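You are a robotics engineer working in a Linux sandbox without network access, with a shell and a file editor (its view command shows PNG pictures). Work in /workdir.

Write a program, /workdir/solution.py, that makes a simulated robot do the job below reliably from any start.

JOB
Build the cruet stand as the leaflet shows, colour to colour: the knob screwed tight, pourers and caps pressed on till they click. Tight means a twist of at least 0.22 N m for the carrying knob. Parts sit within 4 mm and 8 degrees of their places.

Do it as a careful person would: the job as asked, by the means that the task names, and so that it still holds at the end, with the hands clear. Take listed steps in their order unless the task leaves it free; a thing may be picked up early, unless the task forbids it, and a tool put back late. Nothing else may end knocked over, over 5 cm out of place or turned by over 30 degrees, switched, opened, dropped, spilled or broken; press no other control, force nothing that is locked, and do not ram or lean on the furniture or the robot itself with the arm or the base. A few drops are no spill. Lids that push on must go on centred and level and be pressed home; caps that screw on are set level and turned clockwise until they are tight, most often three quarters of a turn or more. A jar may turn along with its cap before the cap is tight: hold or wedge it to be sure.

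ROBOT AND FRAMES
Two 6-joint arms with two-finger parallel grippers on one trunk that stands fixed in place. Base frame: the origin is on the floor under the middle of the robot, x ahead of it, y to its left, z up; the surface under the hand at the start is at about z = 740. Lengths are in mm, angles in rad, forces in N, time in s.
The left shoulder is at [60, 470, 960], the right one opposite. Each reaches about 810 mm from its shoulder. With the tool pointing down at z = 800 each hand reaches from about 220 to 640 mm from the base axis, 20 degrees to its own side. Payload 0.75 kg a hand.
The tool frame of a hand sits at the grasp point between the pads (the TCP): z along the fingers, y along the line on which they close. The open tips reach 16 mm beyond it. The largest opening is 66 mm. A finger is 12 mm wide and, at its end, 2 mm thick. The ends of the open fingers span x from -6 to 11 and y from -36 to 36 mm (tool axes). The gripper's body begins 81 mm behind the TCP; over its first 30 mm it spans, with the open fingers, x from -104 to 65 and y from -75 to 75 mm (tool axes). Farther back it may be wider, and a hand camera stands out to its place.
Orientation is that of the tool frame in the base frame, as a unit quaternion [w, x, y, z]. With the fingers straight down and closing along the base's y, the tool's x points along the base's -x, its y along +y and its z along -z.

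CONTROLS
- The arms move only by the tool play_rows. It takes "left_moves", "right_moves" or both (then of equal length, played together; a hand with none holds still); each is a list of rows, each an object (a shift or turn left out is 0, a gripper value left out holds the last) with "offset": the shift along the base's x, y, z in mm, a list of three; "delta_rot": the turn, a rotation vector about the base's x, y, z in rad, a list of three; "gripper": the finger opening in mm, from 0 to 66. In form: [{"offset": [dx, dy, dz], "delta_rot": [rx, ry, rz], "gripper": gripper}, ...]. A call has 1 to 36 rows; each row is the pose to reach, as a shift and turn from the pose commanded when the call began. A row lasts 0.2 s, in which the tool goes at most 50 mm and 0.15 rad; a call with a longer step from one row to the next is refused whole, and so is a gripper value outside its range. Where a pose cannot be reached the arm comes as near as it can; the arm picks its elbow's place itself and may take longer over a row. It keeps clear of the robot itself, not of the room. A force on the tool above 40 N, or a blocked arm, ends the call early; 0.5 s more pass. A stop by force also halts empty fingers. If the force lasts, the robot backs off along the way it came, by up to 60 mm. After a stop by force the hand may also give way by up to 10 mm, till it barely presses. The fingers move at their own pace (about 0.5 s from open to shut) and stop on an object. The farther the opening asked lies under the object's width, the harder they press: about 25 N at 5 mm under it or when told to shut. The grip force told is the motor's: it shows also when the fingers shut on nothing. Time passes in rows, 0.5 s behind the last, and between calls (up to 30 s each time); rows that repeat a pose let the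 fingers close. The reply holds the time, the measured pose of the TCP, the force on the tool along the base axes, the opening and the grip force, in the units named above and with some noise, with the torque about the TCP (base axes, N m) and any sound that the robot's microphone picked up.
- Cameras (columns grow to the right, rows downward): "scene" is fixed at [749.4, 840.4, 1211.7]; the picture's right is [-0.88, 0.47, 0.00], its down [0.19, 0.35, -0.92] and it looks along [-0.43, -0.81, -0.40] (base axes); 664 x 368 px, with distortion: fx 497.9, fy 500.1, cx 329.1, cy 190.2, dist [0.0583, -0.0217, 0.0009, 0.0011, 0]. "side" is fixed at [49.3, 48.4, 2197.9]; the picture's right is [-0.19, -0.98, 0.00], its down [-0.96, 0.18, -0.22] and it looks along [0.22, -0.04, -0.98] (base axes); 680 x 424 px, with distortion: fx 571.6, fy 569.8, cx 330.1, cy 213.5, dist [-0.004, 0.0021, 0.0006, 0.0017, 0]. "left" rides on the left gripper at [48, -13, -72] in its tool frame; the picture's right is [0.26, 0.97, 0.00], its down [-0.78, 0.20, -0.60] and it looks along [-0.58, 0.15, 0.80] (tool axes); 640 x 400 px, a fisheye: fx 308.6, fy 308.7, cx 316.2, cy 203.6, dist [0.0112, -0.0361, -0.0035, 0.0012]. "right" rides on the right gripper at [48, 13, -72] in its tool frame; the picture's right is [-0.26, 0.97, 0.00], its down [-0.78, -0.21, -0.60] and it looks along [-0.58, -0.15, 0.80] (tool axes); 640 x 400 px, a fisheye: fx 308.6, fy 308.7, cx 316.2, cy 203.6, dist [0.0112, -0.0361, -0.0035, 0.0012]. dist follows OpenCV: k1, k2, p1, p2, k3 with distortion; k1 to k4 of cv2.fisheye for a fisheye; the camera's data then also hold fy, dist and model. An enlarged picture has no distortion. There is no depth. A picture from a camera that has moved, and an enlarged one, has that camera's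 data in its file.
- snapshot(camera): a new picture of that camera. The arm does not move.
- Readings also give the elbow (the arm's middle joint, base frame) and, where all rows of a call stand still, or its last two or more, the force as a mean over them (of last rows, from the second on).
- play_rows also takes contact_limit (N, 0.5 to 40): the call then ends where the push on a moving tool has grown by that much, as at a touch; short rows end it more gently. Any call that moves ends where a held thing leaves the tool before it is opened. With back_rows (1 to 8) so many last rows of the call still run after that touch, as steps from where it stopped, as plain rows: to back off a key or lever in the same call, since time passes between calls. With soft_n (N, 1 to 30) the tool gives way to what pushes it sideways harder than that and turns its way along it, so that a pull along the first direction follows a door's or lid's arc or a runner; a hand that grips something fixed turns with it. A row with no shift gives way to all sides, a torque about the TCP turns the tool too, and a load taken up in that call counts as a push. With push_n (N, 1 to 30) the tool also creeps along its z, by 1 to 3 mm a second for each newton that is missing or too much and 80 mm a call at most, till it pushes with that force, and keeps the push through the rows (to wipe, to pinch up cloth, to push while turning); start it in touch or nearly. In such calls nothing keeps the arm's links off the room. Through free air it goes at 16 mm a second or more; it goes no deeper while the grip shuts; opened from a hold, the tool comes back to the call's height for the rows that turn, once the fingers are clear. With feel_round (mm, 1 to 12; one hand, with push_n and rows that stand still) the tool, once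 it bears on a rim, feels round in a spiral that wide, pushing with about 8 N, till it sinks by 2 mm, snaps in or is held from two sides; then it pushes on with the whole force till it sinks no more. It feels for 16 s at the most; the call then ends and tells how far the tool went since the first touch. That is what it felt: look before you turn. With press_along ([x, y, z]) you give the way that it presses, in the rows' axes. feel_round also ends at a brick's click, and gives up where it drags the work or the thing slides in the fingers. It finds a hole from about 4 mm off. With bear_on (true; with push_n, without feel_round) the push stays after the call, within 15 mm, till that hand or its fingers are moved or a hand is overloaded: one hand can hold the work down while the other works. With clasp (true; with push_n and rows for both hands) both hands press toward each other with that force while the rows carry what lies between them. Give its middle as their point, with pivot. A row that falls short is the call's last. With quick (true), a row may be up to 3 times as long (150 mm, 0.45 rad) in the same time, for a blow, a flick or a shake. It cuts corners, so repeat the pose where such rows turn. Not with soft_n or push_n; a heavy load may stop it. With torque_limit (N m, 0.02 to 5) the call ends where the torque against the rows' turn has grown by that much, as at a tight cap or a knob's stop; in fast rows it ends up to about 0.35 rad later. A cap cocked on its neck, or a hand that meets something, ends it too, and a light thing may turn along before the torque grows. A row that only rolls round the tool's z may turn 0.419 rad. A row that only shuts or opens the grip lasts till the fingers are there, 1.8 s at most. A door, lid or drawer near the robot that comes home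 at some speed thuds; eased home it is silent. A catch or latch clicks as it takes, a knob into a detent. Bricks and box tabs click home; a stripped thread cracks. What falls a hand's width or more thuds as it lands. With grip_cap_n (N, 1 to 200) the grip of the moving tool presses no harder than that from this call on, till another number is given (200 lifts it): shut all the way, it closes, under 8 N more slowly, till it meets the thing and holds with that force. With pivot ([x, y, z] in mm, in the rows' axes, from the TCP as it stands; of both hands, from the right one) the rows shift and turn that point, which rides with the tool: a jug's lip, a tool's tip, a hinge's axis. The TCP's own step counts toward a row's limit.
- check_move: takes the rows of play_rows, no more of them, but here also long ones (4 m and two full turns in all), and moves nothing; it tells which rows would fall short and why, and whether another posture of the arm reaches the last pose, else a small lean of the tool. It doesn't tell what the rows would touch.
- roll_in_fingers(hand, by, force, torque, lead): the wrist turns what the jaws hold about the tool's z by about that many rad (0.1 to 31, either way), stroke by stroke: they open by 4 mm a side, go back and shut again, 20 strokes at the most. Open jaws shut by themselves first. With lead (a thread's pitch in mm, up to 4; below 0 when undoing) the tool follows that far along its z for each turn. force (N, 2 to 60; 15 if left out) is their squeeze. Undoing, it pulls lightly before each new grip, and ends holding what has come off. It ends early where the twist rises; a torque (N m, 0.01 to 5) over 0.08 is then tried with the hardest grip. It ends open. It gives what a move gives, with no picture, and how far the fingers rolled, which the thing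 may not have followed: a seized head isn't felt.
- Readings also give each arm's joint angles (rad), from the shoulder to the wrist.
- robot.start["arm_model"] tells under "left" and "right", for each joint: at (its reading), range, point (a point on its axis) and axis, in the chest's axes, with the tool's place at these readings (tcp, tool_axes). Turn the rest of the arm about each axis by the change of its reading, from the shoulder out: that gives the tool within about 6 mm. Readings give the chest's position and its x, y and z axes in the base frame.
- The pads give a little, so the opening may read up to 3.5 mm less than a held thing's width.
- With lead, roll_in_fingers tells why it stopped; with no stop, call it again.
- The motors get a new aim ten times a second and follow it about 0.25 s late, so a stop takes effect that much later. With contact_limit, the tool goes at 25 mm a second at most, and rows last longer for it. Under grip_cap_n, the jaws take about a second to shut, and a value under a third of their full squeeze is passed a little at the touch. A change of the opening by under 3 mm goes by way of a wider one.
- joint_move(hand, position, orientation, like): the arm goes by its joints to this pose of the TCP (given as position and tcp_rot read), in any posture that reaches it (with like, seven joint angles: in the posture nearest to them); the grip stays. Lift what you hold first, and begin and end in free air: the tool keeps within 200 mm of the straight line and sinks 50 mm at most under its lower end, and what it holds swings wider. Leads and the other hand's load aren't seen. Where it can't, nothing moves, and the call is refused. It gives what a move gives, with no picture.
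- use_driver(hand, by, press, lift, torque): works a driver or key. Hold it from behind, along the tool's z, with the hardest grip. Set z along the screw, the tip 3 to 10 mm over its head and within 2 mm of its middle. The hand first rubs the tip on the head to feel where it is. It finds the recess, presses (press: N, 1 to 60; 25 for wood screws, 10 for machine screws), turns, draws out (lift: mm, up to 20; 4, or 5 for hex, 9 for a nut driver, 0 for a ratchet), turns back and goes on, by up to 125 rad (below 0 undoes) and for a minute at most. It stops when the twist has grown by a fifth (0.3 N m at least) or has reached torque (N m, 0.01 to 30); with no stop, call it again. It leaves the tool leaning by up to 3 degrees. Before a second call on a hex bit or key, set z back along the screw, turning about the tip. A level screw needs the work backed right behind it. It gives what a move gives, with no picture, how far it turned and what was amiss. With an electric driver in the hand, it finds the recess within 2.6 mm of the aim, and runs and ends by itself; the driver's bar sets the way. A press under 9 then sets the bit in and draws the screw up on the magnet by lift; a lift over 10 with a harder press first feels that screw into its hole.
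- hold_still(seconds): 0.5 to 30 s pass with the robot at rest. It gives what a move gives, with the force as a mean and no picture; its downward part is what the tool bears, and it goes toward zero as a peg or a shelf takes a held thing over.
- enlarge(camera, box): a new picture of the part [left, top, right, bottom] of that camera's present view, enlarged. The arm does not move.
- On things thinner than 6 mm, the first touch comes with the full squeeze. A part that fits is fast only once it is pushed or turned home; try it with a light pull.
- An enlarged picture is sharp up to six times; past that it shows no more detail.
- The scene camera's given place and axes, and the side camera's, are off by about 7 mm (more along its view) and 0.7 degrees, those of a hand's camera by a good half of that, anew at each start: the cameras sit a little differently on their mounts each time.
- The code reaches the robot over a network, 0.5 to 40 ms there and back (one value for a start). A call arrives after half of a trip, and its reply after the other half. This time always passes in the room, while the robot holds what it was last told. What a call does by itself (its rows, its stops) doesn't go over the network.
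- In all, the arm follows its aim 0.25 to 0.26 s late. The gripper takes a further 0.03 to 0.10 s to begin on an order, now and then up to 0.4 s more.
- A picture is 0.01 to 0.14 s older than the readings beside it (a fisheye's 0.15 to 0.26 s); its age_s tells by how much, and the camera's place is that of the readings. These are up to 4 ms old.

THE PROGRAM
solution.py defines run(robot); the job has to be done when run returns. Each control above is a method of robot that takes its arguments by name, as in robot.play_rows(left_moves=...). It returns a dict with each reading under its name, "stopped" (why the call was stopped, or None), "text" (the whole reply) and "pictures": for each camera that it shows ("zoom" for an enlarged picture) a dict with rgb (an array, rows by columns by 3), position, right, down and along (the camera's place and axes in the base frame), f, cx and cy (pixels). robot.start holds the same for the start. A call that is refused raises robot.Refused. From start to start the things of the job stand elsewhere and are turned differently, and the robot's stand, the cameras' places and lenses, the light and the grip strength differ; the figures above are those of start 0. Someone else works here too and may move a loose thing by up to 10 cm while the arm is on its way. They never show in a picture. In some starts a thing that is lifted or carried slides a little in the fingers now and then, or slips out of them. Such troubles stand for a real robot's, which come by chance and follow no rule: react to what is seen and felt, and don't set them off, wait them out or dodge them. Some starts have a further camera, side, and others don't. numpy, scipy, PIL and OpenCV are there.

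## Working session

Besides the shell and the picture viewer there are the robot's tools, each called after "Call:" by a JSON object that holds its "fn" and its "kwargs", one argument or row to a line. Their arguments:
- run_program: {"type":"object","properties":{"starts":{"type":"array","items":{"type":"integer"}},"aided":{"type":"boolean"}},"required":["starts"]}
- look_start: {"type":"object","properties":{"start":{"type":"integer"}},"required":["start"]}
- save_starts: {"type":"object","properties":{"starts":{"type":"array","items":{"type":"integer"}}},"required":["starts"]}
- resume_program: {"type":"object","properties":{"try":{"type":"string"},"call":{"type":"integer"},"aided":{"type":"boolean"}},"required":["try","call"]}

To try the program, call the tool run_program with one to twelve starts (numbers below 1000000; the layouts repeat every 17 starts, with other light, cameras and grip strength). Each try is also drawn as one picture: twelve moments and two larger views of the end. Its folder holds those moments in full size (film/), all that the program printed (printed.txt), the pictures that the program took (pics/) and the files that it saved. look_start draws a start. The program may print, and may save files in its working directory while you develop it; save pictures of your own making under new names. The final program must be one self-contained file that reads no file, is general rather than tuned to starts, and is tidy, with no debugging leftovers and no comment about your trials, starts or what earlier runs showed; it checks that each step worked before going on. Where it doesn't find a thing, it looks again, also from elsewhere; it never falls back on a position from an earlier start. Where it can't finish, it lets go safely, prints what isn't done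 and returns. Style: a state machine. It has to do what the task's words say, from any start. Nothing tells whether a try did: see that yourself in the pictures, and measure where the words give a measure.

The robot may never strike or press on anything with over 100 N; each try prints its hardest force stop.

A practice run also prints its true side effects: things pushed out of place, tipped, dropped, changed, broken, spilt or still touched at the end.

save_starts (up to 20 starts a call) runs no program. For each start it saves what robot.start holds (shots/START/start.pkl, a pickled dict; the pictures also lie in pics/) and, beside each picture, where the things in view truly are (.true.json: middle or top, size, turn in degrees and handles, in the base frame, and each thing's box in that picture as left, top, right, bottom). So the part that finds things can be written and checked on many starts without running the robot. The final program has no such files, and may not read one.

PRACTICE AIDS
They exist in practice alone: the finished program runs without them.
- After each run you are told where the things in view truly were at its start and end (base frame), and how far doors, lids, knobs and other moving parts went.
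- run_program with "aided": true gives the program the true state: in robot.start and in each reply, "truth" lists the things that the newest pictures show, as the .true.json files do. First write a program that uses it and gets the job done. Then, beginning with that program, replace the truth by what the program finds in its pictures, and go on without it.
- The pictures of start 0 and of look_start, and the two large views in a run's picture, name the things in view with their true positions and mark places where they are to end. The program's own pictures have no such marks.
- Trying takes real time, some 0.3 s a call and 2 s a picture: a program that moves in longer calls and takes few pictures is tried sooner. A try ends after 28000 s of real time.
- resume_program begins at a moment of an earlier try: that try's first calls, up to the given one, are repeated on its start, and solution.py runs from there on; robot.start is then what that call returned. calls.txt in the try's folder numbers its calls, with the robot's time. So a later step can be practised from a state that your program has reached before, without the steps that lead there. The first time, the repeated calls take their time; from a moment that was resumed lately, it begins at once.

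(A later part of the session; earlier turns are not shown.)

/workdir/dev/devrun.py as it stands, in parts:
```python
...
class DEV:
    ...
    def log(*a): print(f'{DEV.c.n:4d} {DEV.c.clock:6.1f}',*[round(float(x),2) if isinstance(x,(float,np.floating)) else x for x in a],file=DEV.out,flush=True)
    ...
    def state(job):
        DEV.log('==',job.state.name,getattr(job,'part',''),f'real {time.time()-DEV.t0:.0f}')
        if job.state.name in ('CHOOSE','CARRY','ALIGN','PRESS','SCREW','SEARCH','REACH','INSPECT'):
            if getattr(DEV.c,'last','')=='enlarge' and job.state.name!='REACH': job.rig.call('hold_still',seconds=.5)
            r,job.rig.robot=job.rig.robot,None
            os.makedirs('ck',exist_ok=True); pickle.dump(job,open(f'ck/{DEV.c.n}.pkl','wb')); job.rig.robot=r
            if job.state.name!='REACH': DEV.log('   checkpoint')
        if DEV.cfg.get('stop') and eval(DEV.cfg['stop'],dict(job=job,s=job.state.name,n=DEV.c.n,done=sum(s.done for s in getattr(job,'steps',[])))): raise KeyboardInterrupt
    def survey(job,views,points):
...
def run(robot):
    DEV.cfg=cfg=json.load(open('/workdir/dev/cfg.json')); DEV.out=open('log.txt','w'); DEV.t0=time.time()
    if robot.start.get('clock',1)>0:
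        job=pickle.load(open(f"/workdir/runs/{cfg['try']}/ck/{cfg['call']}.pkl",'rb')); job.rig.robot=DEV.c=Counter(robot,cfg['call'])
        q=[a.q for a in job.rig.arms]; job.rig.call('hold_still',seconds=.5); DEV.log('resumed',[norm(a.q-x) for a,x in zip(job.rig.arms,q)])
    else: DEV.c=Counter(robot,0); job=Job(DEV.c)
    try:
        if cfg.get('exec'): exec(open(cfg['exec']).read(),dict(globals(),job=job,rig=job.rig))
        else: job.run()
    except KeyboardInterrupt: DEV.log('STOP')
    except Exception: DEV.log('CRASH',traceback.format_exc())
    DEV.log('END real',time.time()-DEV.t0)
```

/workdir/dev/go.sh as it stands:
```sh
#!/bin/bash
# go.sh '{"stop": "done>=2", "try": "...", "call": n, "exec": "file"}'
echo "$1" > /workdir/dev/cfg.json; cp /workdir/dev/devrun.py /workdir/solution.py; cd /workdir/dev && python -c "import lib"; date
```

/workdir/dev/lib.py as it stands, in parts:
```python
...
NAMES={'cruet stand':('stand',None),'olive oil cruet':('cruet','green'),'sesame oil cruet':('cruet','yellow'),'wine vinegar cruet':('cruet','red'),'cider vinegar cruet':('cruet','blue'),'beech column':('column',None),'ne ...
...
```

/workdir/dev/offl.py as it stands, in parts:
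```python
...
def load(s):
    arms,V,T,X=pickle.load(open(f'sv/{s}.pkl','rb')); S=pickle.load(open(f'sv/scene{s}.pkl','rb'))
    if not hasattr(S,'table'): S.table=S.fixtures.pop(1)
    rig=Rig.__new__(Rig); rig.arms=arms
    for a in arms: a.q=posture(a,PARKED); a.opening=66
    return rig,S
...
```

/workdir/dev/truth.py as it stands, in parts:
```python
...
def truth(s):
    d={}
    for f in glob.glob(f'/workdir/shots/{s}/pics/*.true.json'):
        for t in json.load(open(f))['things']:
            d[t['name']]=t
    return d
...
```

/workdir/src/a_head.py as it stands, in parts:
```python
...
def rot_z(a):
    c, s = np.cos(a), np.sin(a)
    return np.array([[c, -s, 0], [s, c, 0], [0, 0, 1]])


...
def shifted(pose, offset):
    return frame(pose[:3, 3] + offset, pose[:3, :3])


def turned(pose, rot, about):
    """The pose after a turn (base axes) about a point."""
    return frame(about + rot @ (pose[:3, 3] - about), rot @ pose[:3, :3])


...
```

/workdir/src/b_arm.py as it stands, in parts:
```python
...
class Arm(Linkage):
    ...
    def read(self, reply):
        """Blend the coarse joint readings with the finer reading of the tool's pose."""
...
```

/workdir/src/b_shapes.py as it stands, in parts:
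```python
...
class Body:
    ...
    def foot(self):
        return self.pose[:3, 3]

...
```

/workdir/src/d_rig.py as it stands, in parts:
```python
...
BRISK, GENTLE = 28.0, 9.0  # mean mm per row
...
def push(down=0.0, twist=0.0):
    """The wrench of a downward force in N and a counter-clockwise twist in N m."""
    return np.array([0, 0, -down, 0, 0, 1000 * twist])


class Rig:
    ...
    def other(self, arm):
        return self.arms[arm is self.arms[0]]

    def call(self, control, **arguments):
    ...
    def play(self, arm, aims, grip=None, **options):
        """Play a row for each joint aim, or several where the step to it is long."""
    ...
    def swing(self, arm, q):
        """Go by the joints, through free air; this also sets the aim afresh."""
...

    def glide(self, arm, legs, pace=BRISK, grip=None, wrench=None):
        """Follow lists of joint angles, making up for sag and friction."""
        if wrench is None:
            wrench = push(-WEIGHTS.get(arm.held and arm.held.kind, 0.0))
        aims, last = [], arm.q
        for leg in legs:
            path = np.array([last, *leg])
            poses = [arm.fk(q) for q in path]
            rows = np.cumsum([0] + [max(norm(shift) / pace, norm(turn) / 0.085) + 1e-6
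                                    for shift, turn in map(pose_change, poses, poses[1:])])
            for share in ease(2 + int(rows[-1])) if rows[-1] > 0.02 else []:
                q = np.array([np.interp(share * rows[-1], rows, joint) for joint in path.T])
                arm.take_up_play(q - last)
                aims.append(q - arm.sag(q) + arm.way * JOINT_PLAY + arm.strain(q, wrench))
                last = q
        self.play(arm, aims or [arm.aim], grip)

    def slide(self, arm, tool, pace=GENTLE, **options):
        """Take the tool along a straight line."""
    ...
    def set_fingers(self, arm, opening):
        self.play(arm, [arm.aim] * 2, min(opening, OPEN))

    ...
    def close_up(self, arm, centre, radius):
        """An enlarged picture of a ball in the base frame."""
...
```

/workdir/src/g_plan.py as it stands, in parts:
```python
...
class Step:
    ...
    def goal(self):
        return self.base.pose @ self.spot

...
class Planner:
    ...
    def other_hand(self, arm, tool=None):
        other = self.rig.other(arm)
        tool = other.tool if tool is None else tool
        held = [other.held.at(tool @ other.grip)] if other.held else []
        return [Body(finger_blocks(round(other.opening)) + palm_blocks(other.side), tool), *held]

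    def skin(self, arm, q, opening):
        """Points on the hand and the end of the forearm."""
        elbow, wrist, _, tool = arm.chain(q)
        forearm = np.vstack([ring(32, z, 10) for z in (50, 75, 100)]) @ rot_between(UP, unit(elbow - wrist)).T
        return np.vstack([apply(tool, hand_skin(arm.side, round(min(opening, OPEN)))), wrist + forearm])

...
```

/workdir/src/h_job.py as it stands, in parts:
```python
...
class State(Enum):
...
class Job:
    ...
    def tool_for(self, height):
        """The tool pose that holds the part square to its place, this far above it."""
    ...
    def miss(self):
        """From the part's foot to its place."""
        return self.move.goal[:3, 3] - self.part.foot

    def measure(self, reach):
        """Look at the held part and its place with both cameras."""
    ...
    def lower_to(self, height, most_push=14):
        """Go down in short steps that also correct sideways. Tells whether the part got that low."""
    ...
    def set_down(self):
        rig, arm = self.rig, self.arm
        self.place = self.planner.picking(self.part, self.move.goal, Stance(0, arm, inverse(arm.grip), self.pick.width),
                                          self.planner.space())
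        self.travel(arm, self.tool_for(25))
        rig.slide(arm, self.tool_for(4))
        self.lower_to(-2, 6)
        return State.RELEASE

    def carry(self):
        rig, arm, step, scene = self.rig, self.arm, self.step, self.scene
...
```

```bash
cd /workdir; d=$(ls -d runs/* | tail -1); echo $d; cut -c1-170 $d/log.txt
```

```text
runs/015_start171
 106  141.0 resumed [np.float64(0.00219169931643704), np.float64(0.0013393920958721262)]
 106  141.0 == ALIGN red cruet real 1
 106  141.0    checkpoint
 108  141.0 measure | red cruet m0.36 d[-0.2 -1.4  0.1] t0.3 | stand m0.76 d[-0.  -0.4 -0.3] t0.0 | link [-0.5 -0.5 -0.3]
 112  143.3 measure | red cruet m0.46 d[ 0.1 -1.1  0.7] t1.1 | stand m0.71 d[0.2 0.5 0.3] t0.0 | link [-0.4  0.2 -0.3]
 112  143.3 == INSERT red cruet real 7
 112  143.3 miss [  0.3   3.2 -21.6]
 113  144.4 lower 5 aimed 18.09 [  1.7  -1.6 -14. ] [4.4, -2.5, -0.9]
 114  145.3 lower 5 aimed 14.59 [ -0.5   0.4 -15. ] [-16.7, 9.0, 2.2]
 115  146.2 lower 5 aimed 11.09 [ -1.1   0.7 -14.3] [-17.0, 8.4, 3.0]
 116  147.1 lower 5 aimed 7.59 [ 0.1  0.1 -8.1] [-18.2, 9.5, 3.3]
 117  148.0 lower 5 aimed 4.09 [-0.7  0.5 -7.5] [-15.5, 9.5, 4.7]
 118  148.9 lower 5 aimed 0.59 [-1.6  0.9 -7.7] [-23.4, 13.5, 5.9]
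 119  149.9 lower 5 aimed -2.91 [-1.  -0.3 -5.7] [-17.9, 10.5, 7.8]
 122  150.9 measure | red cruet m0.54 d[ 0.1 -1.6  0.7] t0.6 | stand m0.72 d[ 0.3 -0.1  0.1] t0.0 | link [0.1 0.3 0.1]
 122  150.9 miss [-0.7  1.  -6.2]
 123  151.9 lower -2 aimed 2.73 [-0.4 -1.1 -4.6] [-17.0, 10.4, 9.3]
 124  152.8 lower -2 aimed -0.77 [-0.3 -1.8  2. ] [-12.4, 7.1, 5.7]
 124  152.8 == RELEASE red cruet real 16
 126  155.9 == CHECK red cruet real 18
 126  155.9 == CHOOSE red cruet real 18
 126  155.9    checkpoint
 126  155.9 == LOOK yellow cruet real 18
 130  166.9 look | yellow cruet m0.64 d[-0.5  0.2  0.3] t0.1 
 130  166.9 == REACH yellow cruet real 25
 130  166.9 pick l0.8 l48 h-159 w48 True
 133  174.8 reach | yellow cruet m0.59 d[-0.   0.1 -0.1] t0.1 | link [ 0.1 -0.2  0.3]
 133  174.8 == GRASP yellow cruet real 32
 134  176.2 grasp miss [-0.   0.7 -6.8]
 135  177.1 grasp miss [-2.1 -0.1 -2.1]
 136  178.1 grasp miss [-0.3  0.4 -2.9]
 137  179.0 grasp miss [ 0.4 -0.9  1. ]
 138  180.1 closed 47.1 33.3 48
 139  181.4 == CARRY yellow cruet real 36
 139  181.4    checkpoint
 139  181.4 place l0.9 l49 h-8 w48
 139  181.4 watch r-1.1 l54 h100 w0
 142  188.0 stand | stand m0.76 d[0.1 0.2 0.1] t0.1 
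 144  201.0 == ALIGN yellow cruet real 53
 144  201.0    checkpoint
 147  202.0 measure | yellow cruet m0.38 d[-1.6  0.1  0.4] t0.8 | stand m0.70 d[ 0.2  0.  -0.4] t0.1 | link [ 0.7 -1.1 -0. ]
 151  204.3 measure | yellow cruet m0.46 d[0.7 0.1 0.4] t0.6 | stand m0.69 d[-0.3  0.4  0.2] t0.1 | link [ 0.7 -0.9  0.1]
 151  204.3 == INSERT yellow cruet real 60
 151  204.3 miss [ -2.9  -1.1 -22.7]
 152  205.4 lower 5 aimed 19.17 [  0.4  -1.  -17.1] [2.5, -4.9, 1.0]
 153  206.3 lower 5 aimed 15.67 [  1.4  -1.6 -10.6] [-3.0, 6.6, 0.8]
 154  207.2 lower 5 aimed 12.17 [-0.3 -0.5 -8.9] [-6.0, 11.5, 1.1]
 155  208.3 lower 5 aimed 8.67 [ 1.2  0.6 -3. ] [-4.2, 6.3, 0.6]
 158  209.4 measure | yellow cruet m0.56 d[0.9 0.3 0.2] t0.4 | stand m0.70 d[-0.4  0.4  0. ] t0.1 | link [ 0.7 -0.4  0.1]
 158  209.4 miss [-0.1  0.7 -3.1]
 159  210.5 lower -2 aimed -0.43 [ 0.8  0.6 -2.1] [-5.0, 6.7, 3.7]
 160  211.4 lower -2 aimed -3.93 [0.9 0.9 1.6] [-10.8, 17.3, 4.2]
 160  211.4 == RELEASE yellow cruet real 69
 162  214.3 == CHECK yellow cruet real 70
 162  214.3 == CHOOSE yellow cruet real 70
 162  214.3    checkpoint
 162  214.3 == LOOK blue cruet real 70
 166  225.6 look | blue cruet m0.58 d[-0.7  0.  -0.1] t0.1 
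 166  225.6 == REACH blue cruet real 76
 166  225.6 pick l0.8 l20 h-8 w48 True
 169  230.5 reach | blue cruet m0.56 d[ 0.3 -0.  -0.1] t0.1 | link [-0.5  0.1  0.1]
 169  230.5 == GRASP blue cruet real 80
 170  231.9 grasp miss [ 0.6  0.1 -6. ]
 171  232.8 grasp miss [ 0.6  0.4 -1.3]
 172  233.7 grasp miss [0.8 0.1 0.4]
 173  235.4 closed 47.4 32.9 48
 174  236.7 == CARRY blue cruet real 84
 174  236.7    checkpoint
 174  236.7 place l0.7 l20 h-35 w48
 174  236.7 watch r-0.8 l54 h40 w0
 177  244.4 stand | stand m0.77 d[-0.6 -0.   0.4] t0.0 
 178  247.9 == ALIGN blue cruet real 94
 178  247.9    checkpoint
 181  248.9 measure | blue cruet m0.39 d[ 0.1 -1.4  0.8] t0.5 | stand m0.75 d[-0.1  0.  -0.3] t0.1 | link [ 0.4 -0.1 -0.5]
 185  251.3 measure | blue cruet m0.43 d[ 0.6 -0.4 -0.1] t0.1 | stand m0.73 d[-0.1  0.   0.3] t0.1 | link [ 0.5 -0.2 -0.5]
 185  251.3 == INSERT blue cruet real 101
 185  251.3 miss [  0.7   1.  -21.4]
 186  252.3 lower 5 aimed 17.91 [  0.1  -0.6 -17.5] [0.6, -0.5, 1.7]
 187  253.3 lower 5 aimed 14.41 [ -0.4  -0.2 -14.3] [0.3, -0.8, 2.5]
 188  254.2 lower 5 aimed 10.91 [  0.1   0.2 -10.8] [1.1, -2.5, 2.8]
 189  255.1 lower 5 aimed 7.41 [-0.2 -0.8 -6.3] [2.4, -0.7, 2.4]
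 190  256.0 lower 5 aimed 5.15 [ 1.4 -1.4 -2.7] [-7.5, 3.9, 0.9]
 193  257.0 measure | blue cruet m0.49 d[ 0.5 -0.7 -0.2] t0.5 | stand m0.70 d[-0.3  0.1  0.1] t0.1 | link [ 0.5 -0.2 -0.5]
 193  257.0 miss [ 0.9 -0.5 -2.3]
 194  258.1 lower -2 aimed -1.15 [ 0.  -0.2 -0.7] [0.8, -1.2, 3.4]
 195  259.0 lower -2 aimed -4.65 [-0.3 -0.2  1.2] [-1.0, -0.9, 5.3]
 195  259.0 == RELEASE blue cruet real 109
 197  262.3 == CHECK blue cruet real 112
 197  262.3 == CHOOSE blue cruet real 112
 197  262.3    checkpoint
 197  262.3 == LOOK green cruet real 112
 201  274.7 look | green cruet m0.64 d[-0.1 -0.5  0. ] t0.1 
 201  274.7 == REACH green cruet real 119
 201  274.7 pick l0.8 l20 h74 w48 True
 204  281.0 reach | green cruet m0.61 d[-0.   0.4 -0.2] t0.0 | link [ 0.  -0.8  0.3]
 204  281.0 == GRASP green cruet real 123
 205  282.4 grasp miss [ 0.5  0.4 -5.1]
 206  283.3 grasp miss [ 0.7  0.1 -1.6]
 207  284.2 grasp miss [ 0.2 -0.6 -0.3]
 208  285.9 closed 47.3 32.9 48
 209  287.2 == CARRY green cruet real 127
 209  287.2    checkpoint
 209  287.2 place l0.7 l20 h-47 w48
 209  287.2 watch r-1.0 l54 h80 w0
 212  293.6 stand | stand m0.72 d[-0.1  0.4  0.6] t0.1 
 214  302.6 == ALIGN green cruet real 141
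 214  302.6    checkpoint
 217  303.6 measure | green cruet m0.53 d[-0.1 -0.9 -8. ] t0.9 | stand m0.70 d[-0.1 -0.2 -0.2] t0.1 | link [ 0.1 -0.3 -0.4]
 221  305.7 measure | green cruet m0.55 d[ 0.6 -0.7  0. ] t0.3 | stand m0.71 d[0.1 0.  0.2] t0.1 | link [ 0.3 -0.4 -0.6]
 221  305.7 == INSERT green cruet real 148
 221  305.7 miss [ -1.4   1.1 -21.6]
 222  306.8 lower 5 aimed 18.12 [  2.9  -2.3 -14.7] [-4.6, 6.1, 0.3]
 223  307.7 lower 5 aimed 14.62 [ -1.2   1.2 -14.2] [-9.9, 9.8, -0.9]
 224  308.6 lower 5 aimed 11.12 [ -0.1   0.3 -10.1] [0.5, -1.6, 2.7]
 225  309.5 lower 5 aimed 7.62 [ 0.3 -0.  -6.7] [-0.9, -0.8, 2.5]
 226  310.4 lower 5 aimed 4.89 [ 0.3 -0.1 -6.1] [-2.2, 1.7, 4.6]
 227  311.3 lower 5 aimed 2.77 [ 0.1 -0.3 -2.1] [1.4, -1.6, 3.2]
 230  312.3 measure | green cruet m0.66 d[ 0.1 -0.6 -0. ] t0.4 | stand m0.65 d[-0.4 -0.   0.2] t0.1 | link [-0.  -0.2 -0.8]
 230  312.3 miss [-0.4  0.4 -1.3]
 231  313.4 lower -2 aimed -2.17 [ 0.  -0.3  0.9] [1.4, -1.0, 4.1]
 232  314.3 lower -2 aimed -4.24 [-0.1 -0.4  1. ] [-2.0, 3.0, 6.8]
 233  315.2 lower -2 aimed -6.26 [-0.  -0.3  1. ] [-13.2, 13.9, 6.6]
 234  316.1 lower -2 aimed -8.28 [-1.3  1.   0.7] [1.1, -0.3, 10.4]
 234  316.1 == RELEASE green cruet real 161
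 236  319.6 == CHECK green cruet real 165
 236  319.6 == CHOOSE green cruet real 165
 236  319.6    checkpoint
 236  319.6 == LOOK column real 165
 240  329.7 look | column m0.66 d[ 0.1 -0.  -0.1] t0.1 
 240  329.7 == REACH column real 171
 240  329.7 pick l0.8 l42 h49 w20 True
 243  341.9 reach | column m0.62 d[ 0.3  0.3 -0.1] t0.1 | link [-0.6 -0.6  0.1]
 243  341.9 == GRASP column real 184
 244  343.3 grasp miss [ 1.  -0.3 -4.5]
 245  344.2 grasp miss [-0.7  0.4 -3. ]
 246  345.1 grasp miss [ 0.5 -0.9  1.2]
 247  346.2 closed 18.9 33.3 20
 248  347.6 == CARRY column real 188
 248  347.6    checkpoint
 248  347.6 place l1.3 l42 h-8 w20
 248  347.6 watch r-1.1 l54 h100 w0
 251  354.2 stand | stand m0.81 d[0.3 0.7 0.3] t0.1 
 252  359.0 == ALIGN column real 200
 252  359.0    checkpoint
 255  360.1 measure | column m0.70 d[-0.6 -1.3  0.4] t0.7 | stand m0.77 d[ 0.2 -0.4  0.2] t0.1 | link [ 0.5  0.1 -0.3]
 259  362.3 measure | column m0.72 d[ 0.7 -0.2  0.6] t0.3 | stand m0.77 d[-0.2 -0.4  0.2] t0.1 | link [ 0.3 -0.  -0.4]
 259  362.3 == INSERT column real 207
 259  362.3 miss [  -1.3    1.2 -157.4]
 260  363.3 lower 141.0 aimed 153.85 [   0.4   -0.6 -151.4] [5.0, -5.1, 4.3]
 261  364.2 lower 141.0 aimed 150.35 [   0.8   -0.5 -147.6] [4.7, -6.9, 3.0]
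 262  365.1 lower 141.0 aimed 146.85 [   0.     0.2 -146.6] [3.6, -4.3, 6.0]
 263  366.1 lower 141.0 aimed 143.35 [  -0.1    0.4 -142. ] [3.5, -4.4, 3.9]
 264  367.0 lower 141.0 aimed 141.32 [   0.2    0.  -139.7] [3.4, -3.8, 4.9]
 267  368.0 measure | column m0.75 d[0.1 0.1 0.6] t1.1 | stand m0.78 d[-0.1 -0.8  0. ] t0.1 | link [ 0.1  0.1 -0.4]
 267  368.0 miss [   1.    -1.  -139.9]
 269  373.1 lower -2 aimed 0.54 [-0.5 -1.  -2.3] [-3.1, 1.8, 7.3]
 270  374.0 lower -2 aimed -2.96 [-0.9 -1.2  1.2] [-1.1, -1.1, 10.6]
 270  374.0 == RELEASE column real 224
 272  377.4 == CHECK column real 227
 272  377.4 == CHOOSE column real 227
 272  377.4    checkpoint
 272  377.4 == LOOK guard real 227
 276  388.7 look | guard m0.91 d[-0.4 -0.1 -0.1] t0.0 
 276  388.7 == REACH guard real 236
 276  388.7 pick r1.2 l36 h-37 w21 True
 279  395.9 reach | guard m0.88 d[0.1 0.1 0. ] t0.2 | link [-0.2 -0.2 -0.3]
 279  395.9 == GRASP guard real 243
 280  397.3 grasp miss [-3.  -1.4 -8.8]
 281  398.2 grasp miss [2.9 2.9 0. ]
 282  399.3 closed 21.4 32.6 21
 283  400.6 == CARRY guard real 248
 283  400.6    checkpoint
 283  400.6 place r0.9 l35 h44 w21
 283  400.6 watch l-0.8 l54 h-100 w0
 286  407.3 stand | stand m0.71 d[-0.6  1.6  0.3] t0.1 
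 287  414.6 == ALIGN guard real 265
 287  414.6    checkpoint
 290  415.6 measure | guard m0.77 d[-0.7 -1.7 -0.3] t1.4 | stand m0.73 d[ 0.  -0.3 -0.1] t0.1 | link [-0.3  0.1  0.3]
 294  417.8 measure | guard m0.79 d[-0.3 -0.3 -0.6] t0.7 | stand m0.69 d[ 0.1 -0.  -0. ] t0.1 | link [-0.3 -0.1  0.2]
 294  417.8 == INSERT guard real 272
 294  417.8 miss [  1.3   2.6 -50.5]
 295  418.9 lower 38.0 aimed 47.02 [ -0.5  -1.7 -47.2] [-3.7, -3.8, 0.5]
 296  419.8 lower 38.0 aimed 43.52 [ -1.4   0.4 -44.2] [2.5, 2.0, 3.3]
 297  420.7 lower 38.0 aimed 40.02 [  0.1  -0.9 -41.7] [2.2, 1.6, 2.8]
 298  421.6 lower 38.0 aimed 36.52 [ -0.4  -0.2 -37.4] [-0.4, -2.1, 1.5]
 301  422.6 measure | guard m0.80 d[-0.6 -0.4  0. ] t0.6 | stand m0.62 d[ 0.1 -0.  -0.3] t0.1 | link [-0.2 -0.1  0.2]
 301  422.6 miss [  0.6   0.3 -37.4]
 303  425.3 lower 3.98 aimed 4.73 [-0.4 -0.1 -5.1] [2.1, 1.8, 4.0]
 304  426.2 lower 3.98 aimed 2.65 [-0.1  0.  -2.5] [-6.7, -8.1, 1.0]
 304  426.2 == RELEASE guard real 284
 306  428.8 == CHECK guard real 287
 306  428.8 == CHOOSE guard real 287
 306  428.8    checkpoint
 306  428.8 == LOOK collar real 287
 310  439.0 look | collar m0.89 d[ 0.8 -1.3 -2.6] t0.1 
 310  439.0 == REACH collar real 296
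 310  439.0 pick l3.4 l-45 h51 w26 True
 313  449.3 reach | collar m0.93 d[-0.4  0.9  0.1] t0.5 | link [ 0.8 -2.1 -0.8]
 313  449.3 == GRASP collar real 309
 314  450.7 grasp miss [-0.5 -0.3 -5.6]
 315  451.6 grasp miss [-0.3  2.9 -3. ]
 316  452.5 grasp miss [-1.6  1.  -3.4]
 317  453.4 grasp miss [ 1.4 -1.3  0.9]
 318  454.6 closed 25.1 33.2 26
 319  455.9 == CARRY collar real 315
 319  455.9    checkpoint
 319  455.9 place l1.0 l-46 h-6 w26
 319  455.9 watch r-0.5 l54 h40 w0
 322  461.6 stand | stand m0.78 d[ 0.1 -0.1 -0. ] t0.1 
 323  469.1 == ALIGN collar real 330
 323  469.1    checkpoint
 326  470.1 measure | collar m0.90 d[-0.1 -0.   2.5] t0.7 | stand m0.63 d[ 0.7  0.5 -0.3] t0.1 | link [-1.1 -0.4 -0.3]
 330  472.4 measure | collar m0.87 d[ 0.7 -1.  -0.3] t0.7 | stand m0.65 d[0.2 0.  0.1] t0.1 | link [-0.6  0.1 -0.7]
 330  472.4 == INSERT collar real 338
 330  472.4 miss [ -1.3   0.4 -36.5]
 331  473.5 lower 22.0 aimed 33.02 [  1.2  -0.6 -33.3] [-1.3, 1.1, 2.6]
 332  474.4 lower 22.0 aimed 29.52 [ -1.1   0.3 -31.6] [1.3, -0.7, 3.9]
 333  475.3 lower 22.0 aimed 26.02 [ -0.3  -0.4 -28.1] [1.8, -2.5, 4.7]
 334  476.2 lower 22.0 aimed 22.52 [ -0.8  -0.5 -27.6] [-0.7, -1.1, 7.5]
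 335  477.2 lower 22.0 aimed 19.02 [ -1.   -0.7 -23.8] [-1.5, -0.5, 4.4]
 336  478.1 lower 22.0 aimed 16.24 [ -0.7  -0.8 -16.8] [0.9, -2.5, 3.2]
 339  479.1 measure | collar m0.88 d[ 0.3 -1.   0. ] t5.4 | stand m0.63 d[0.4 0.1 0.6] t0.1 | link [-0.9 -0.1 -0.6]
 339  479.1 miss [  0.2   0.  -15.7]
 340  480.2 lower 6.86 aimed 12.22 [  0.5  -0.9 -12.2] [5.6, -5.8, 4.6]
 341  481.1 lower 6.86 aimed 8.72 [ 0.2 -1.5 -9. ] [-1.1, 2.7, 2.9]
 342  482.0 lower 6.86 aimed 5.59 [ 0.1 -1.  -5.7] [-4.0, 4.8, 4.7]
 342  482.0 == RELEASE collar real 356
 344  485.5 == CHECK collar real 359
 344  485.5 == CHOOSE collar real 359
 344  485.5    checkpoint
 344  485.5 == LOOK washer real 359
 349  500.0 look | washer m0.82 d[ 0.6 -0.6 -1.3] t0.0 
 349  500.0 == REACH washer real 367
 349  500.0 pick l0.9 l-30 h148 w24 True
 352  508.5 reach | washer m0.86 d[-0.5  0.4  0.1] t0.2 | link [ 1.  -0.8 -0.4]
 352  508.5 == GRASP washer real 378
 353  509.9 grasp miss [ 1.4 -1.  -5.8]
 354  510.8 grasp miss [ 0.9 -0.5  0.2]
 355  511.9 closed 22.9 32.7 24
 356  513.4 == CARRY washer real 382
 356  513.4    checkpoint
 356  513.4 place l1.3 l-30 h-35 w24
 356  513.4 watch r-0.8 l54 h0 w0
 359  519.1 stand | stand m0.75 d[ 0.1 -0.6  0.4] t0.0 
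 361  530.9 == ALIGN washer real 402
 361  530.9    checkpoint
 364  531.9 measure | washer m0.68 d[ 0.5 -1.3  1.1] t4.3 | stand m0.68 d[ 0.6 -0.1 -0.2] t0.1 | link [-0.7  1.5 -0.7]
 368  534.4 measure | washer m0.75 d[ 0.  -1.5  0.4] t4.3 | stand m0.73 d[ 0.4 -0.4  0.2] t0.1 | link [-0.6  0.9 -0.3]
 368  534.4 == INSERT washer real 409
 368  534.4 miss [ -0.6   0.4 -22.6]
 369  535.5 lower 10.0 aimed 19.12 [ -0.4  -1.2 -20.2] [1.6, -0.3, 0.5]
 370  536.4 lower 10.0 aimed 15.62 [  0.7   0.5 -17.9] [-1.0, 2.1, 2.5]
 371  537.3 lower 10.0 aimed 12.12 [ -0.9   0.2 -16.9] [2.7, -2.5, 6.2]
 372  538.2 lower 10.0 aimed 8.62 [ -1.1   0.5 -16.2] [-2.1, 3.2, 6.5]
 373  539.1 lower 10.0 aimed 5.12 [ -1.4   0.6 -16. ] [4.6, -4.6, 10.6]
 374  540.0 lower 10.0 aimed 1.62 [ 0.2 -1.1 -9.4] [3.6, -1.5, 3.2]
 377  541.0 measure | washer m0.78 d[-0.5 -1.6  0.1] t4.4 | stand m0.69 d[ 0.1 -0.5  0.3] t0.1 | link [-0.7  1.3 -0.6]
 377  541.0 miss [ 0.8 -0.3 -7.8]
 377  541.0 == RELEASE washer real 421
 379  544.2 == CHECK washer real 424
 379  544.2 == CHOOSE washer real 424
 379  544.2    checkpoint
 379  544.2 == LOOK knob real 424
 384  560.6 look | knob m0.53 d[-1.1 -0.   0.5] t0.1 
 384  560.6 == REACH knob real 433
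 384  560.6 pick l0.8 l42 h109 w34 True
 387  570.3 reach | knob m0.60 d[ 0.4  0.4 -0.3] t0.2 | link [-0.2 -0.8 -0.3]
 387  570.3 == GRASP knob real 440
 388  571.7 grasp miss [ 2.2 -0.8 -3.8]
 389  572.6 grasp miss [-1.3  0.2 -1. ]
 390  573.6 grasp miss [ 0.8  0.3 -0.8]
 391  574.5 grasp miss [-0.1 -1.2 -0.3]
 392  575.6 closed 32.7 33.1 34
 393  576.9 == CARRY knob real 444
 393  576.9    checkpoint
 393  576.9 place l0.8 l42 h-41 w34
 393  576.9 watch r-1.1 l54 h80 w0
 396  582.9 stand | stand m0.76 d[-0.  -0.5  0.4] t0.1 
 398  593.1 == ALIGN knob real 458
 398  593.1    checkpoint
 401  594.2 measure | knob m0.80 d[ 0.7 -1.8 -3.2] t3.7 | stand m0.58 d[ 0.3  0.2 -0.1] t0.1 | link [ 0.4 -0.8  0.1]
 405  596.5 measure | knob m0.81 d[ 0.8 -0.6 -0.1] t0.2 | stand m0.68 d[-0.3  0.3 -0. ] t0.1 | link [ 0.3 -0.9  0.1]
 405  596.5 == INSERT knob real 464
 405  596.5 miss [ -0.1   2.6 -24.1]
 406  597.5 lower 8.0 aimed 20.63 [  1.1  -2.4 -16.8] [4.2, -4.6, 4.4]
 407  598.4 lower 8.0 aimed 17.13 [ -1.1  -0.2 -16.2] [1.8, -0.7, 4.1]
 408  599.3 lower 8.0 aimed 13.63 [ -0.7   1.2 -14.2] [5.4, -6.4, 7.0]
 409  600.2 lower 8.0 aimed 10.13 [ -1.2   1.7 -13.9] [4.9, -4.6, 7.2]
 410  601.2 lower 8.0 aimed 6.63 [ 1.5 -1.2 -7.4] [-6.3, 5.8, 2.1]
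 413  602.2 measure | knob m0.81 d[ 1.1 -0.8  0.2] t0.3 | stand m0.24 d[-0.8  0.3 -0. ] t0.1 | link [-0.  -0.6 -0.1]
 413  602.2 miss [-0.7 -0.  -7.6]
 414  603.2 == SCREW knob real 478
 414  603.2    checkpoint
 414  603.2 STOP
 414  603.2 END real 478.29
```

View /workdir/runs/015_start171/film.png

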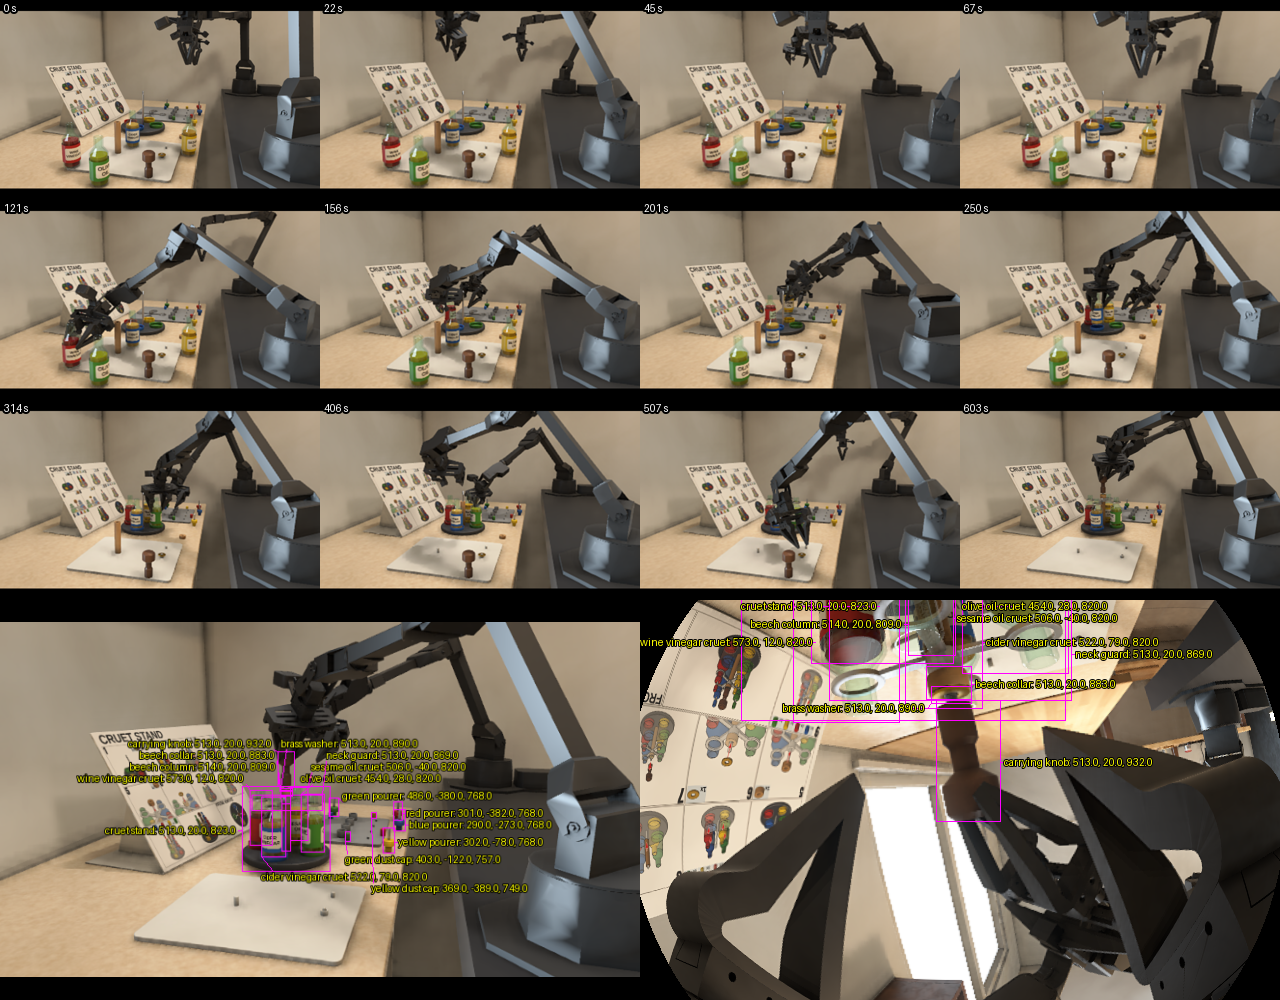

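```bash
cd /workdir; python - <<'E'
p='src/d_rig.py'; s=open(p).read()
s=s.replace("def glide(self, arm, legs, pace=BRISK, grip=None, wrench=None):","def glide(self, arm, legs, pace=BRISK, wrench=None, **options):").replace("self.play(arm, aims or [arm.aim], grip)","self.play(arm, aims or [arm.aim], **options)")
open(p,'w').write(s)
E
cat > dev/x_screw.py <<'E'
arm,part=job.arm,job.part
def tr():
    rig.close_up(rig.other(arm),part.foot,60)
    return [(n,DEV.truth[n]['centre'],DEV.truth[n]['yaw']) for n in ('carrying knob','cruet stand')]
def rd(): return rig.reply[arm.name+'_force'],rig.reply[arm.name+'_moment']
job.lower_to(0,8)
DEV.log(tr())
tool0=job.tool_for(-job.miss()[2]); axis=job.step.goal[:3,3]
space=job.planner.space([part],job.planner.other_hand(arm))
def ok(a):
    q=arm.ik(turned(tool0,rot_z(a),axis)); return q is not None and space.gap(job.planner.skin(arm,q,46),10)>8
A=np.radians(np.arange(0,180,4))
hi=list(itertools.takewhile(ok,A))[-1]; lo=-list(itertools.takewhile(lambda a:ok(-a),A))[-1]
DEV.log('range',np.degrees([lo,hi]))
def arc(a,b,dz=0): return [arm.ik(shifted(turned(tool0,rot_z(x),axis),dz*UP),True) for x in np.linspace(a,b,2+int(abs(a-b)/.05))]
a=0; z0=part.foot[2]
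for k in range(14):
    try:
        for b in np.linspace(a,lo,3)[1:]:
            rig.glide(arm,[arc(a,b,part.foot[2]-z0)],wrench=push(3),torque_limit=0.3); a=b
            DEV.log('turn',np.degrees(b),job.miss(),*rd())
    except Setback as e:
        DEV.log(e,rd(),tr(),rig.reply['text']); break
    DEV.log(k,tr())
    dz=part.foot[2]-z0
    rig.set_fingers(arm,48); arm.held=None
    rig.glide(arm,[arc(lo,hi,dz)]); a=hi
    rig.set_fingers(arm,0); arm.held=part
E
dev/go.sh '{"exec":"/workdir/dev/x_screw.py","try":"015_start171","call":414}'
```

```text
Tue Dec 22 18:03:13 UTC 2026
```

Call:
{"fn": "resume_program", "kwargs": {
  "try": "015_start171",
  "call": 414,
  "aided": true
}}

```text
start 171: the program ran to its end; ended at 609 s after 6 calls; force stops 0; side effects: none; picture: runs/016_start171/film.png
truly, at the start (base frame, mm): cruet stand middle [513.0, 20.0, 823.0], turned -8.0 degrees; olive oil cruet middle [496.0, 464.0, 802.0], turned 67.0 degrees; sesame oil cruet middle [295.0, 231.0, 802.0], turned 53.0 degrees; wine vinegar cruet middle [609.0, 407.0, 810.0], turned -128.0 degrees; cider vinegar cruet middle [489.0, 229.0, 810.0], turned 24.0 degrees; beech column middle [516.0, 295.0, 799.0], turned -90.0 degrees; neck guard middle [534.0, -200.0, 756.0], turned -90.0 degrees; beech collar middle [333.0, 90.0, 746.0], turned 33.0 degrees; brass washer middle [371.0, 295.0, 757.0], turned -90.0 degrees; carrying knob middle [381.0, 415.0, 782.0], turned 50.0 degrees; green pourer middle [486.0, -380.0, 768.0], turned -69.0 degrees; yellow pourer middle [302.0, -78.0, 768.0], turned -150.0 degrees; red pourer middle [301.0, -382.0, 768.0], turned -130.0 degrees; blue pourer middle [290.0, -273.0, 768.0], turned 45.0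 degrees; green dust cap middle [403.0, -122.0, 757.0], turned -39.0 degrees; yellow dust cap middle [369.0, -389.0, 749.0], turned 107.0 degrees
truly, at the end (base frame, mm): cruet stand middle [513.0, 20.0, 823.0], turned -8.0 degrees; olive oil cruet middle [496.0, 464.0, 802.0], turned 67.0 degrees; sesame oil cruet middle [506.0, -40.0, 821.0], turned -157.0 degrees; wine vinegar cruet middle [574.0, 12.0, 821.0], turned 73.0 degrees; cider vinegar cruet middle [492.0, 233.0, 810.0], turned 24.0 degrees; beech column middle [516.0, 295.0, 799.0], turned -90.0 degrees; neck guard middle [513.0, 20.0, 858.0], turned -7.0 degrees; beech collar middle [333.0, 90.0, 746.0], turned 33.0 degrees; brass washer middle [371.0, 295.0, 757.0], turned -90.0 degrees; carrying knob middle [381.0, 415.0, 782.0], turned 51.0 degrees; green pourer middle [486.0, -380.0, 768.0], turned -69.0 degrees; yellow pourer middle [302.0, -78.0, 768.0], turned -150.0 degrees; red pourer middle [301.0, -382.0, 768.0], turned -130.0 degrees; blue pourer middle [290.0, -273.0, 768.0], turned 45.0 degrees; green dust cap middle [403.0, -122.0, 757.0], turned -39.0 degrees; yellow dust cap middle [369.0, -389.0, 749.0], turned 107.0 degrees
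```

```bash
cd /workdir; d=$(ls -d runs/* | tail -1); echo $d; cut -c1-200 $d/log.txt; head -3 runs/015_start171/calls.txt; tail -2 runs/015_start171/calls.txt
```

```text
runs/016_start171
 415  601.9 resumed [np.float64(0.6767210087401334), np.float64(0.011805782558968443)]
 416  603.2 lower 0 aimed 41.87 [ 63.3  -8.2 -12.2] [-8.9, 11.0, -1.4]
 417  604.4 lower 0 aimed 38.37 [  4.4 -24.2   2.1] [-11.6, 9.7, -0.7]
 419  605.4 [('carrying knob', [381.0, 415.0, 782.0], 51.0), ('cruet stand', [513.0, 20.0, 823.0], -8.0)]
 419  605.4 range [-56.  48.]
 420  609.3 turn -28.0 [  22.6 -121.7  -38. ] [-12.4, 5.1, -3.9] [-0.02, -0.08, 0.13]
 420  609.3 CRASH Traceback (most recent call last):
  File "solution.py", line 46, in run
    if cfg.get('exec'): exec(open(cfg['exec']).read(),dict(globals(),job=job,rig=job.rig))
                        ~~~~^^^^^^^^^^^^^^^^^^^^^^^^^^^^^^^^^^^^^^^^^^^^^^^^^^^^^^^^^^^^^^
  File "<string>", line 20, in <module>
  File "/tmp/lib_3792.py", line 941, in glide
    path = np.array([last, *leg])
ValueError: setting an array element with a sequence. The requested array has an inhomogeneous shape after 1 dimensions. The detected shape was (12,) + inhomogeneous part.

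 420  609.3 END real 7.35
1 1.5 s joint_move
2 3.0 s joint_move
3 4.4 s joint_move
413 602.2 s enlarge
414 603.2 s play_rows
```

```bash
cd /workdir; ls runs | tail -4; cat dev/cfg.json; ls runs/016_start171; wc -l runs/01[56]_start171/calls.txt; paste runs/015_start171/calls.txt runs/016_start171/calls.txt | sed -n '104,107p;126,128p;160,176p'; cat runs/016_start171/printed.txt | head
```

```text
013_start188
014_start171
015_start171
016_start171
{"exec":"/workdir/dev/x_screw.py","try":"015_start171","call":414}
calls.txt
film
film.png
log.txt
pics
printed.txt
solution.py
  414 runs/015_start171/calls.txt
  420 runs/016_start171/calls.txt
  834 total
104 134.0 s play_rows	104 134.0 s play_rows
105 139.9 s play_rows	105 139.9 s play_rows
106 141.0 s hold_still	106 141.0 s hold_still
107 141.0 s enlarge	107 141.0 s enlarge
126 155.9 s play_rows	126 155.9 s play_rows
127 160.5 s play_rows	127 160.5 s play_rows
128 165.9 s play_rows	128 165.9 s play_rows
160 211.4 s play_rows	160 211.4 s play_rows
161 212.8 s play_rows	161 212.8 s play_rows
162 214.3 s play_rows	162 214.3 s play_rows
163 220.1 s play_rows	163 220.1 s play_rows
164 224.6 s play_rows	164 224.6 s play_rows
165 225.6 s hold_still	165 225.6 s hold_still
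166 225.7 s enlarge	166 225.7 s enlarge
167 229.5 s play_rows	167 229.5 s play_rows
168 230.5 s hold_still	168 230.5 s hold_still
169 230.5 s enlarge	169 230.5 s enlarge
170 231.9 s play_rows	170 231.9 s play_rows
171 232.8 s play_rows	171 232.8 s play_rows
172 233.7 s play_rows	172 233.7 s play_rows
173 235.4 s play_rows	173 235.4 s play_rows
174 236.7 s play_rows	174 236.7 s play_rows
175 243.4 s play_rows	175 243.4 s play_rows
176 244.4 s hold_still	176 244.4 s hold_still
```

View /workdir/runs/016_start171/film.png

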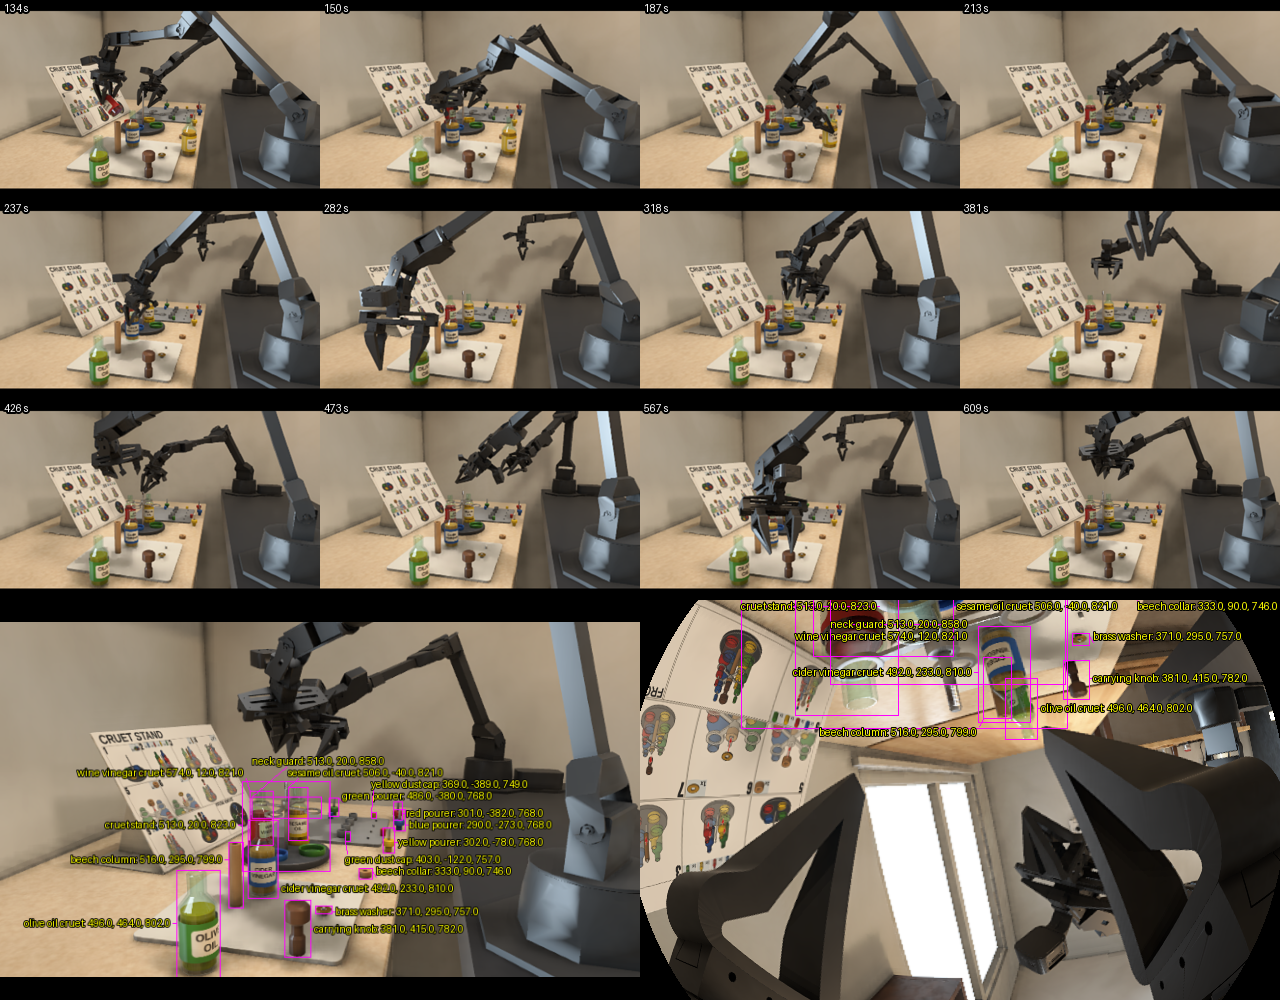

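```bash
cd /workdir; paste runs/015_start171/calls.txt runs/016_start171/calls.txt | awk '{d=$6-$2; if ((d-p>0.15||p-d>0.15) && NF==8) print $0, d; p=d}' | head -20
```

```text
178 247.9 s play_rows	178 246.6 s play_rows -1.3
196 260.8 s play_rows	196 259.3 s play_rows -1.5
208 285.9 s play_rows	208 284.1 s play_rows -1.8
235 318.1 s play_rows	235 316.6 s play_rows -1.5
271 375.9 s play_rows	271 373.9 s play_rows -2
305 427.3 s play_rows	305 425.0 s play_rows -2.3
356 513.4 s play_rows	356 510.9 s play_rows -2.5
360 525.3 s play_rows	360 523.0 s play_rows -2.3
```

```bash
cd /workdir
python - <<'E'
p='dev/devrun.py'; s=open(p).read()
s=s.replace("""        if DEV.cfg.get('stop') and""","""        if job.state.name=='CHOOSE' and DEV.cfg.get('only'): job.steps=[st for st in job.steps if eval(DEV.cfg['only'],dict(k=st.part.kind,c=st.part.colour))]
        if DEV.cfg.get('stop') and""")
s=s.replace("DEV.cfg=cfg=json.load(open('/workdir/dev/cfg.json'));","cfg=json.load(open('/workdir/dev/cfg.json')); DEV.cfg=cfg=dict(cfg,**cfg.get(os.getcwd().split('start')[-1],{}));")
s=s.replace("""        if cfg.get('exec'): exec(open(cfg['exec']).read(),dict(globals(),job=job,rig=job.rig))
        else: job.run()""","""        if cfg.get('exec'): exec(open(cfg['exec']).read(),dict(globals(),job=job,rig=job.rig))
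        job.run()""")
open(p,'w').write(s)
s=open('dev/x_screw.py').read()
open('dev/x_screw.py','w').write('def screw():\n'+''.join('    '+l+'\n' for l in s.splitlines())+'    return State.RELEASE\njob.screw=screw\n'+'''
def press():
    arm,part=job.arm,job.part
    def tr():
        rig.close_up(rig.other(arm),part.foot,60)
        return [(n,t['centre']) for n,t in DEV.truth.items() if NAMES.get(n)==(part.kind,part.colour)]
    DEV.log('press',job.miss(),tr())
    for f in (4,8,12,16,20,25,30):
        if DEV.cfg.get('creep'): 
            r=rig.call('play_rows',**{arm.name+'_moves':[{}]*6},push_n=f,press_along=[0,0,-1]); arm.aim=arm.q
        else: rig.slide(arm,job.tool_for(max(0,-job.miss()[2]-2)),wrench=push(f)); r=rig.reply
        DEV.log('press',f,job.miss(),r[arm.name+'_force'],[k for k in r if not k.startswith(('left','right','chest'))],tr())
        if 'click' in r['text']: DEV.log(r['text']); break
    if not DEV.cfg.get('creep'): rig.slide(arm,job.tool_for(-job.miss()[2]+1),wrench=push(2))
    job.measure(3); DEV.log(job.miss())
    if DEV.cfg.get('creep'):
        rig.set_fingers(arm,job.pick.width+8); arm.held=None; rig.swing(arm,arm.ik(shifted(arm.tool,40*UP),True))
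    return State.RELEASE
job.press=press
''')
E
dev/go.sh '{"exec":"/workdir/dev/x_screw.py","205":{"stop":"done>=9"},"213":{"stop":"done>=9"},"222":{"only":"c in (\"green\",\"yellow\")"},"230":{"only":"c in (\"green\",\"yellow\")","creep":1}}'
```

```text
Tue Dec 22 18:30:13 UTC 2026
```

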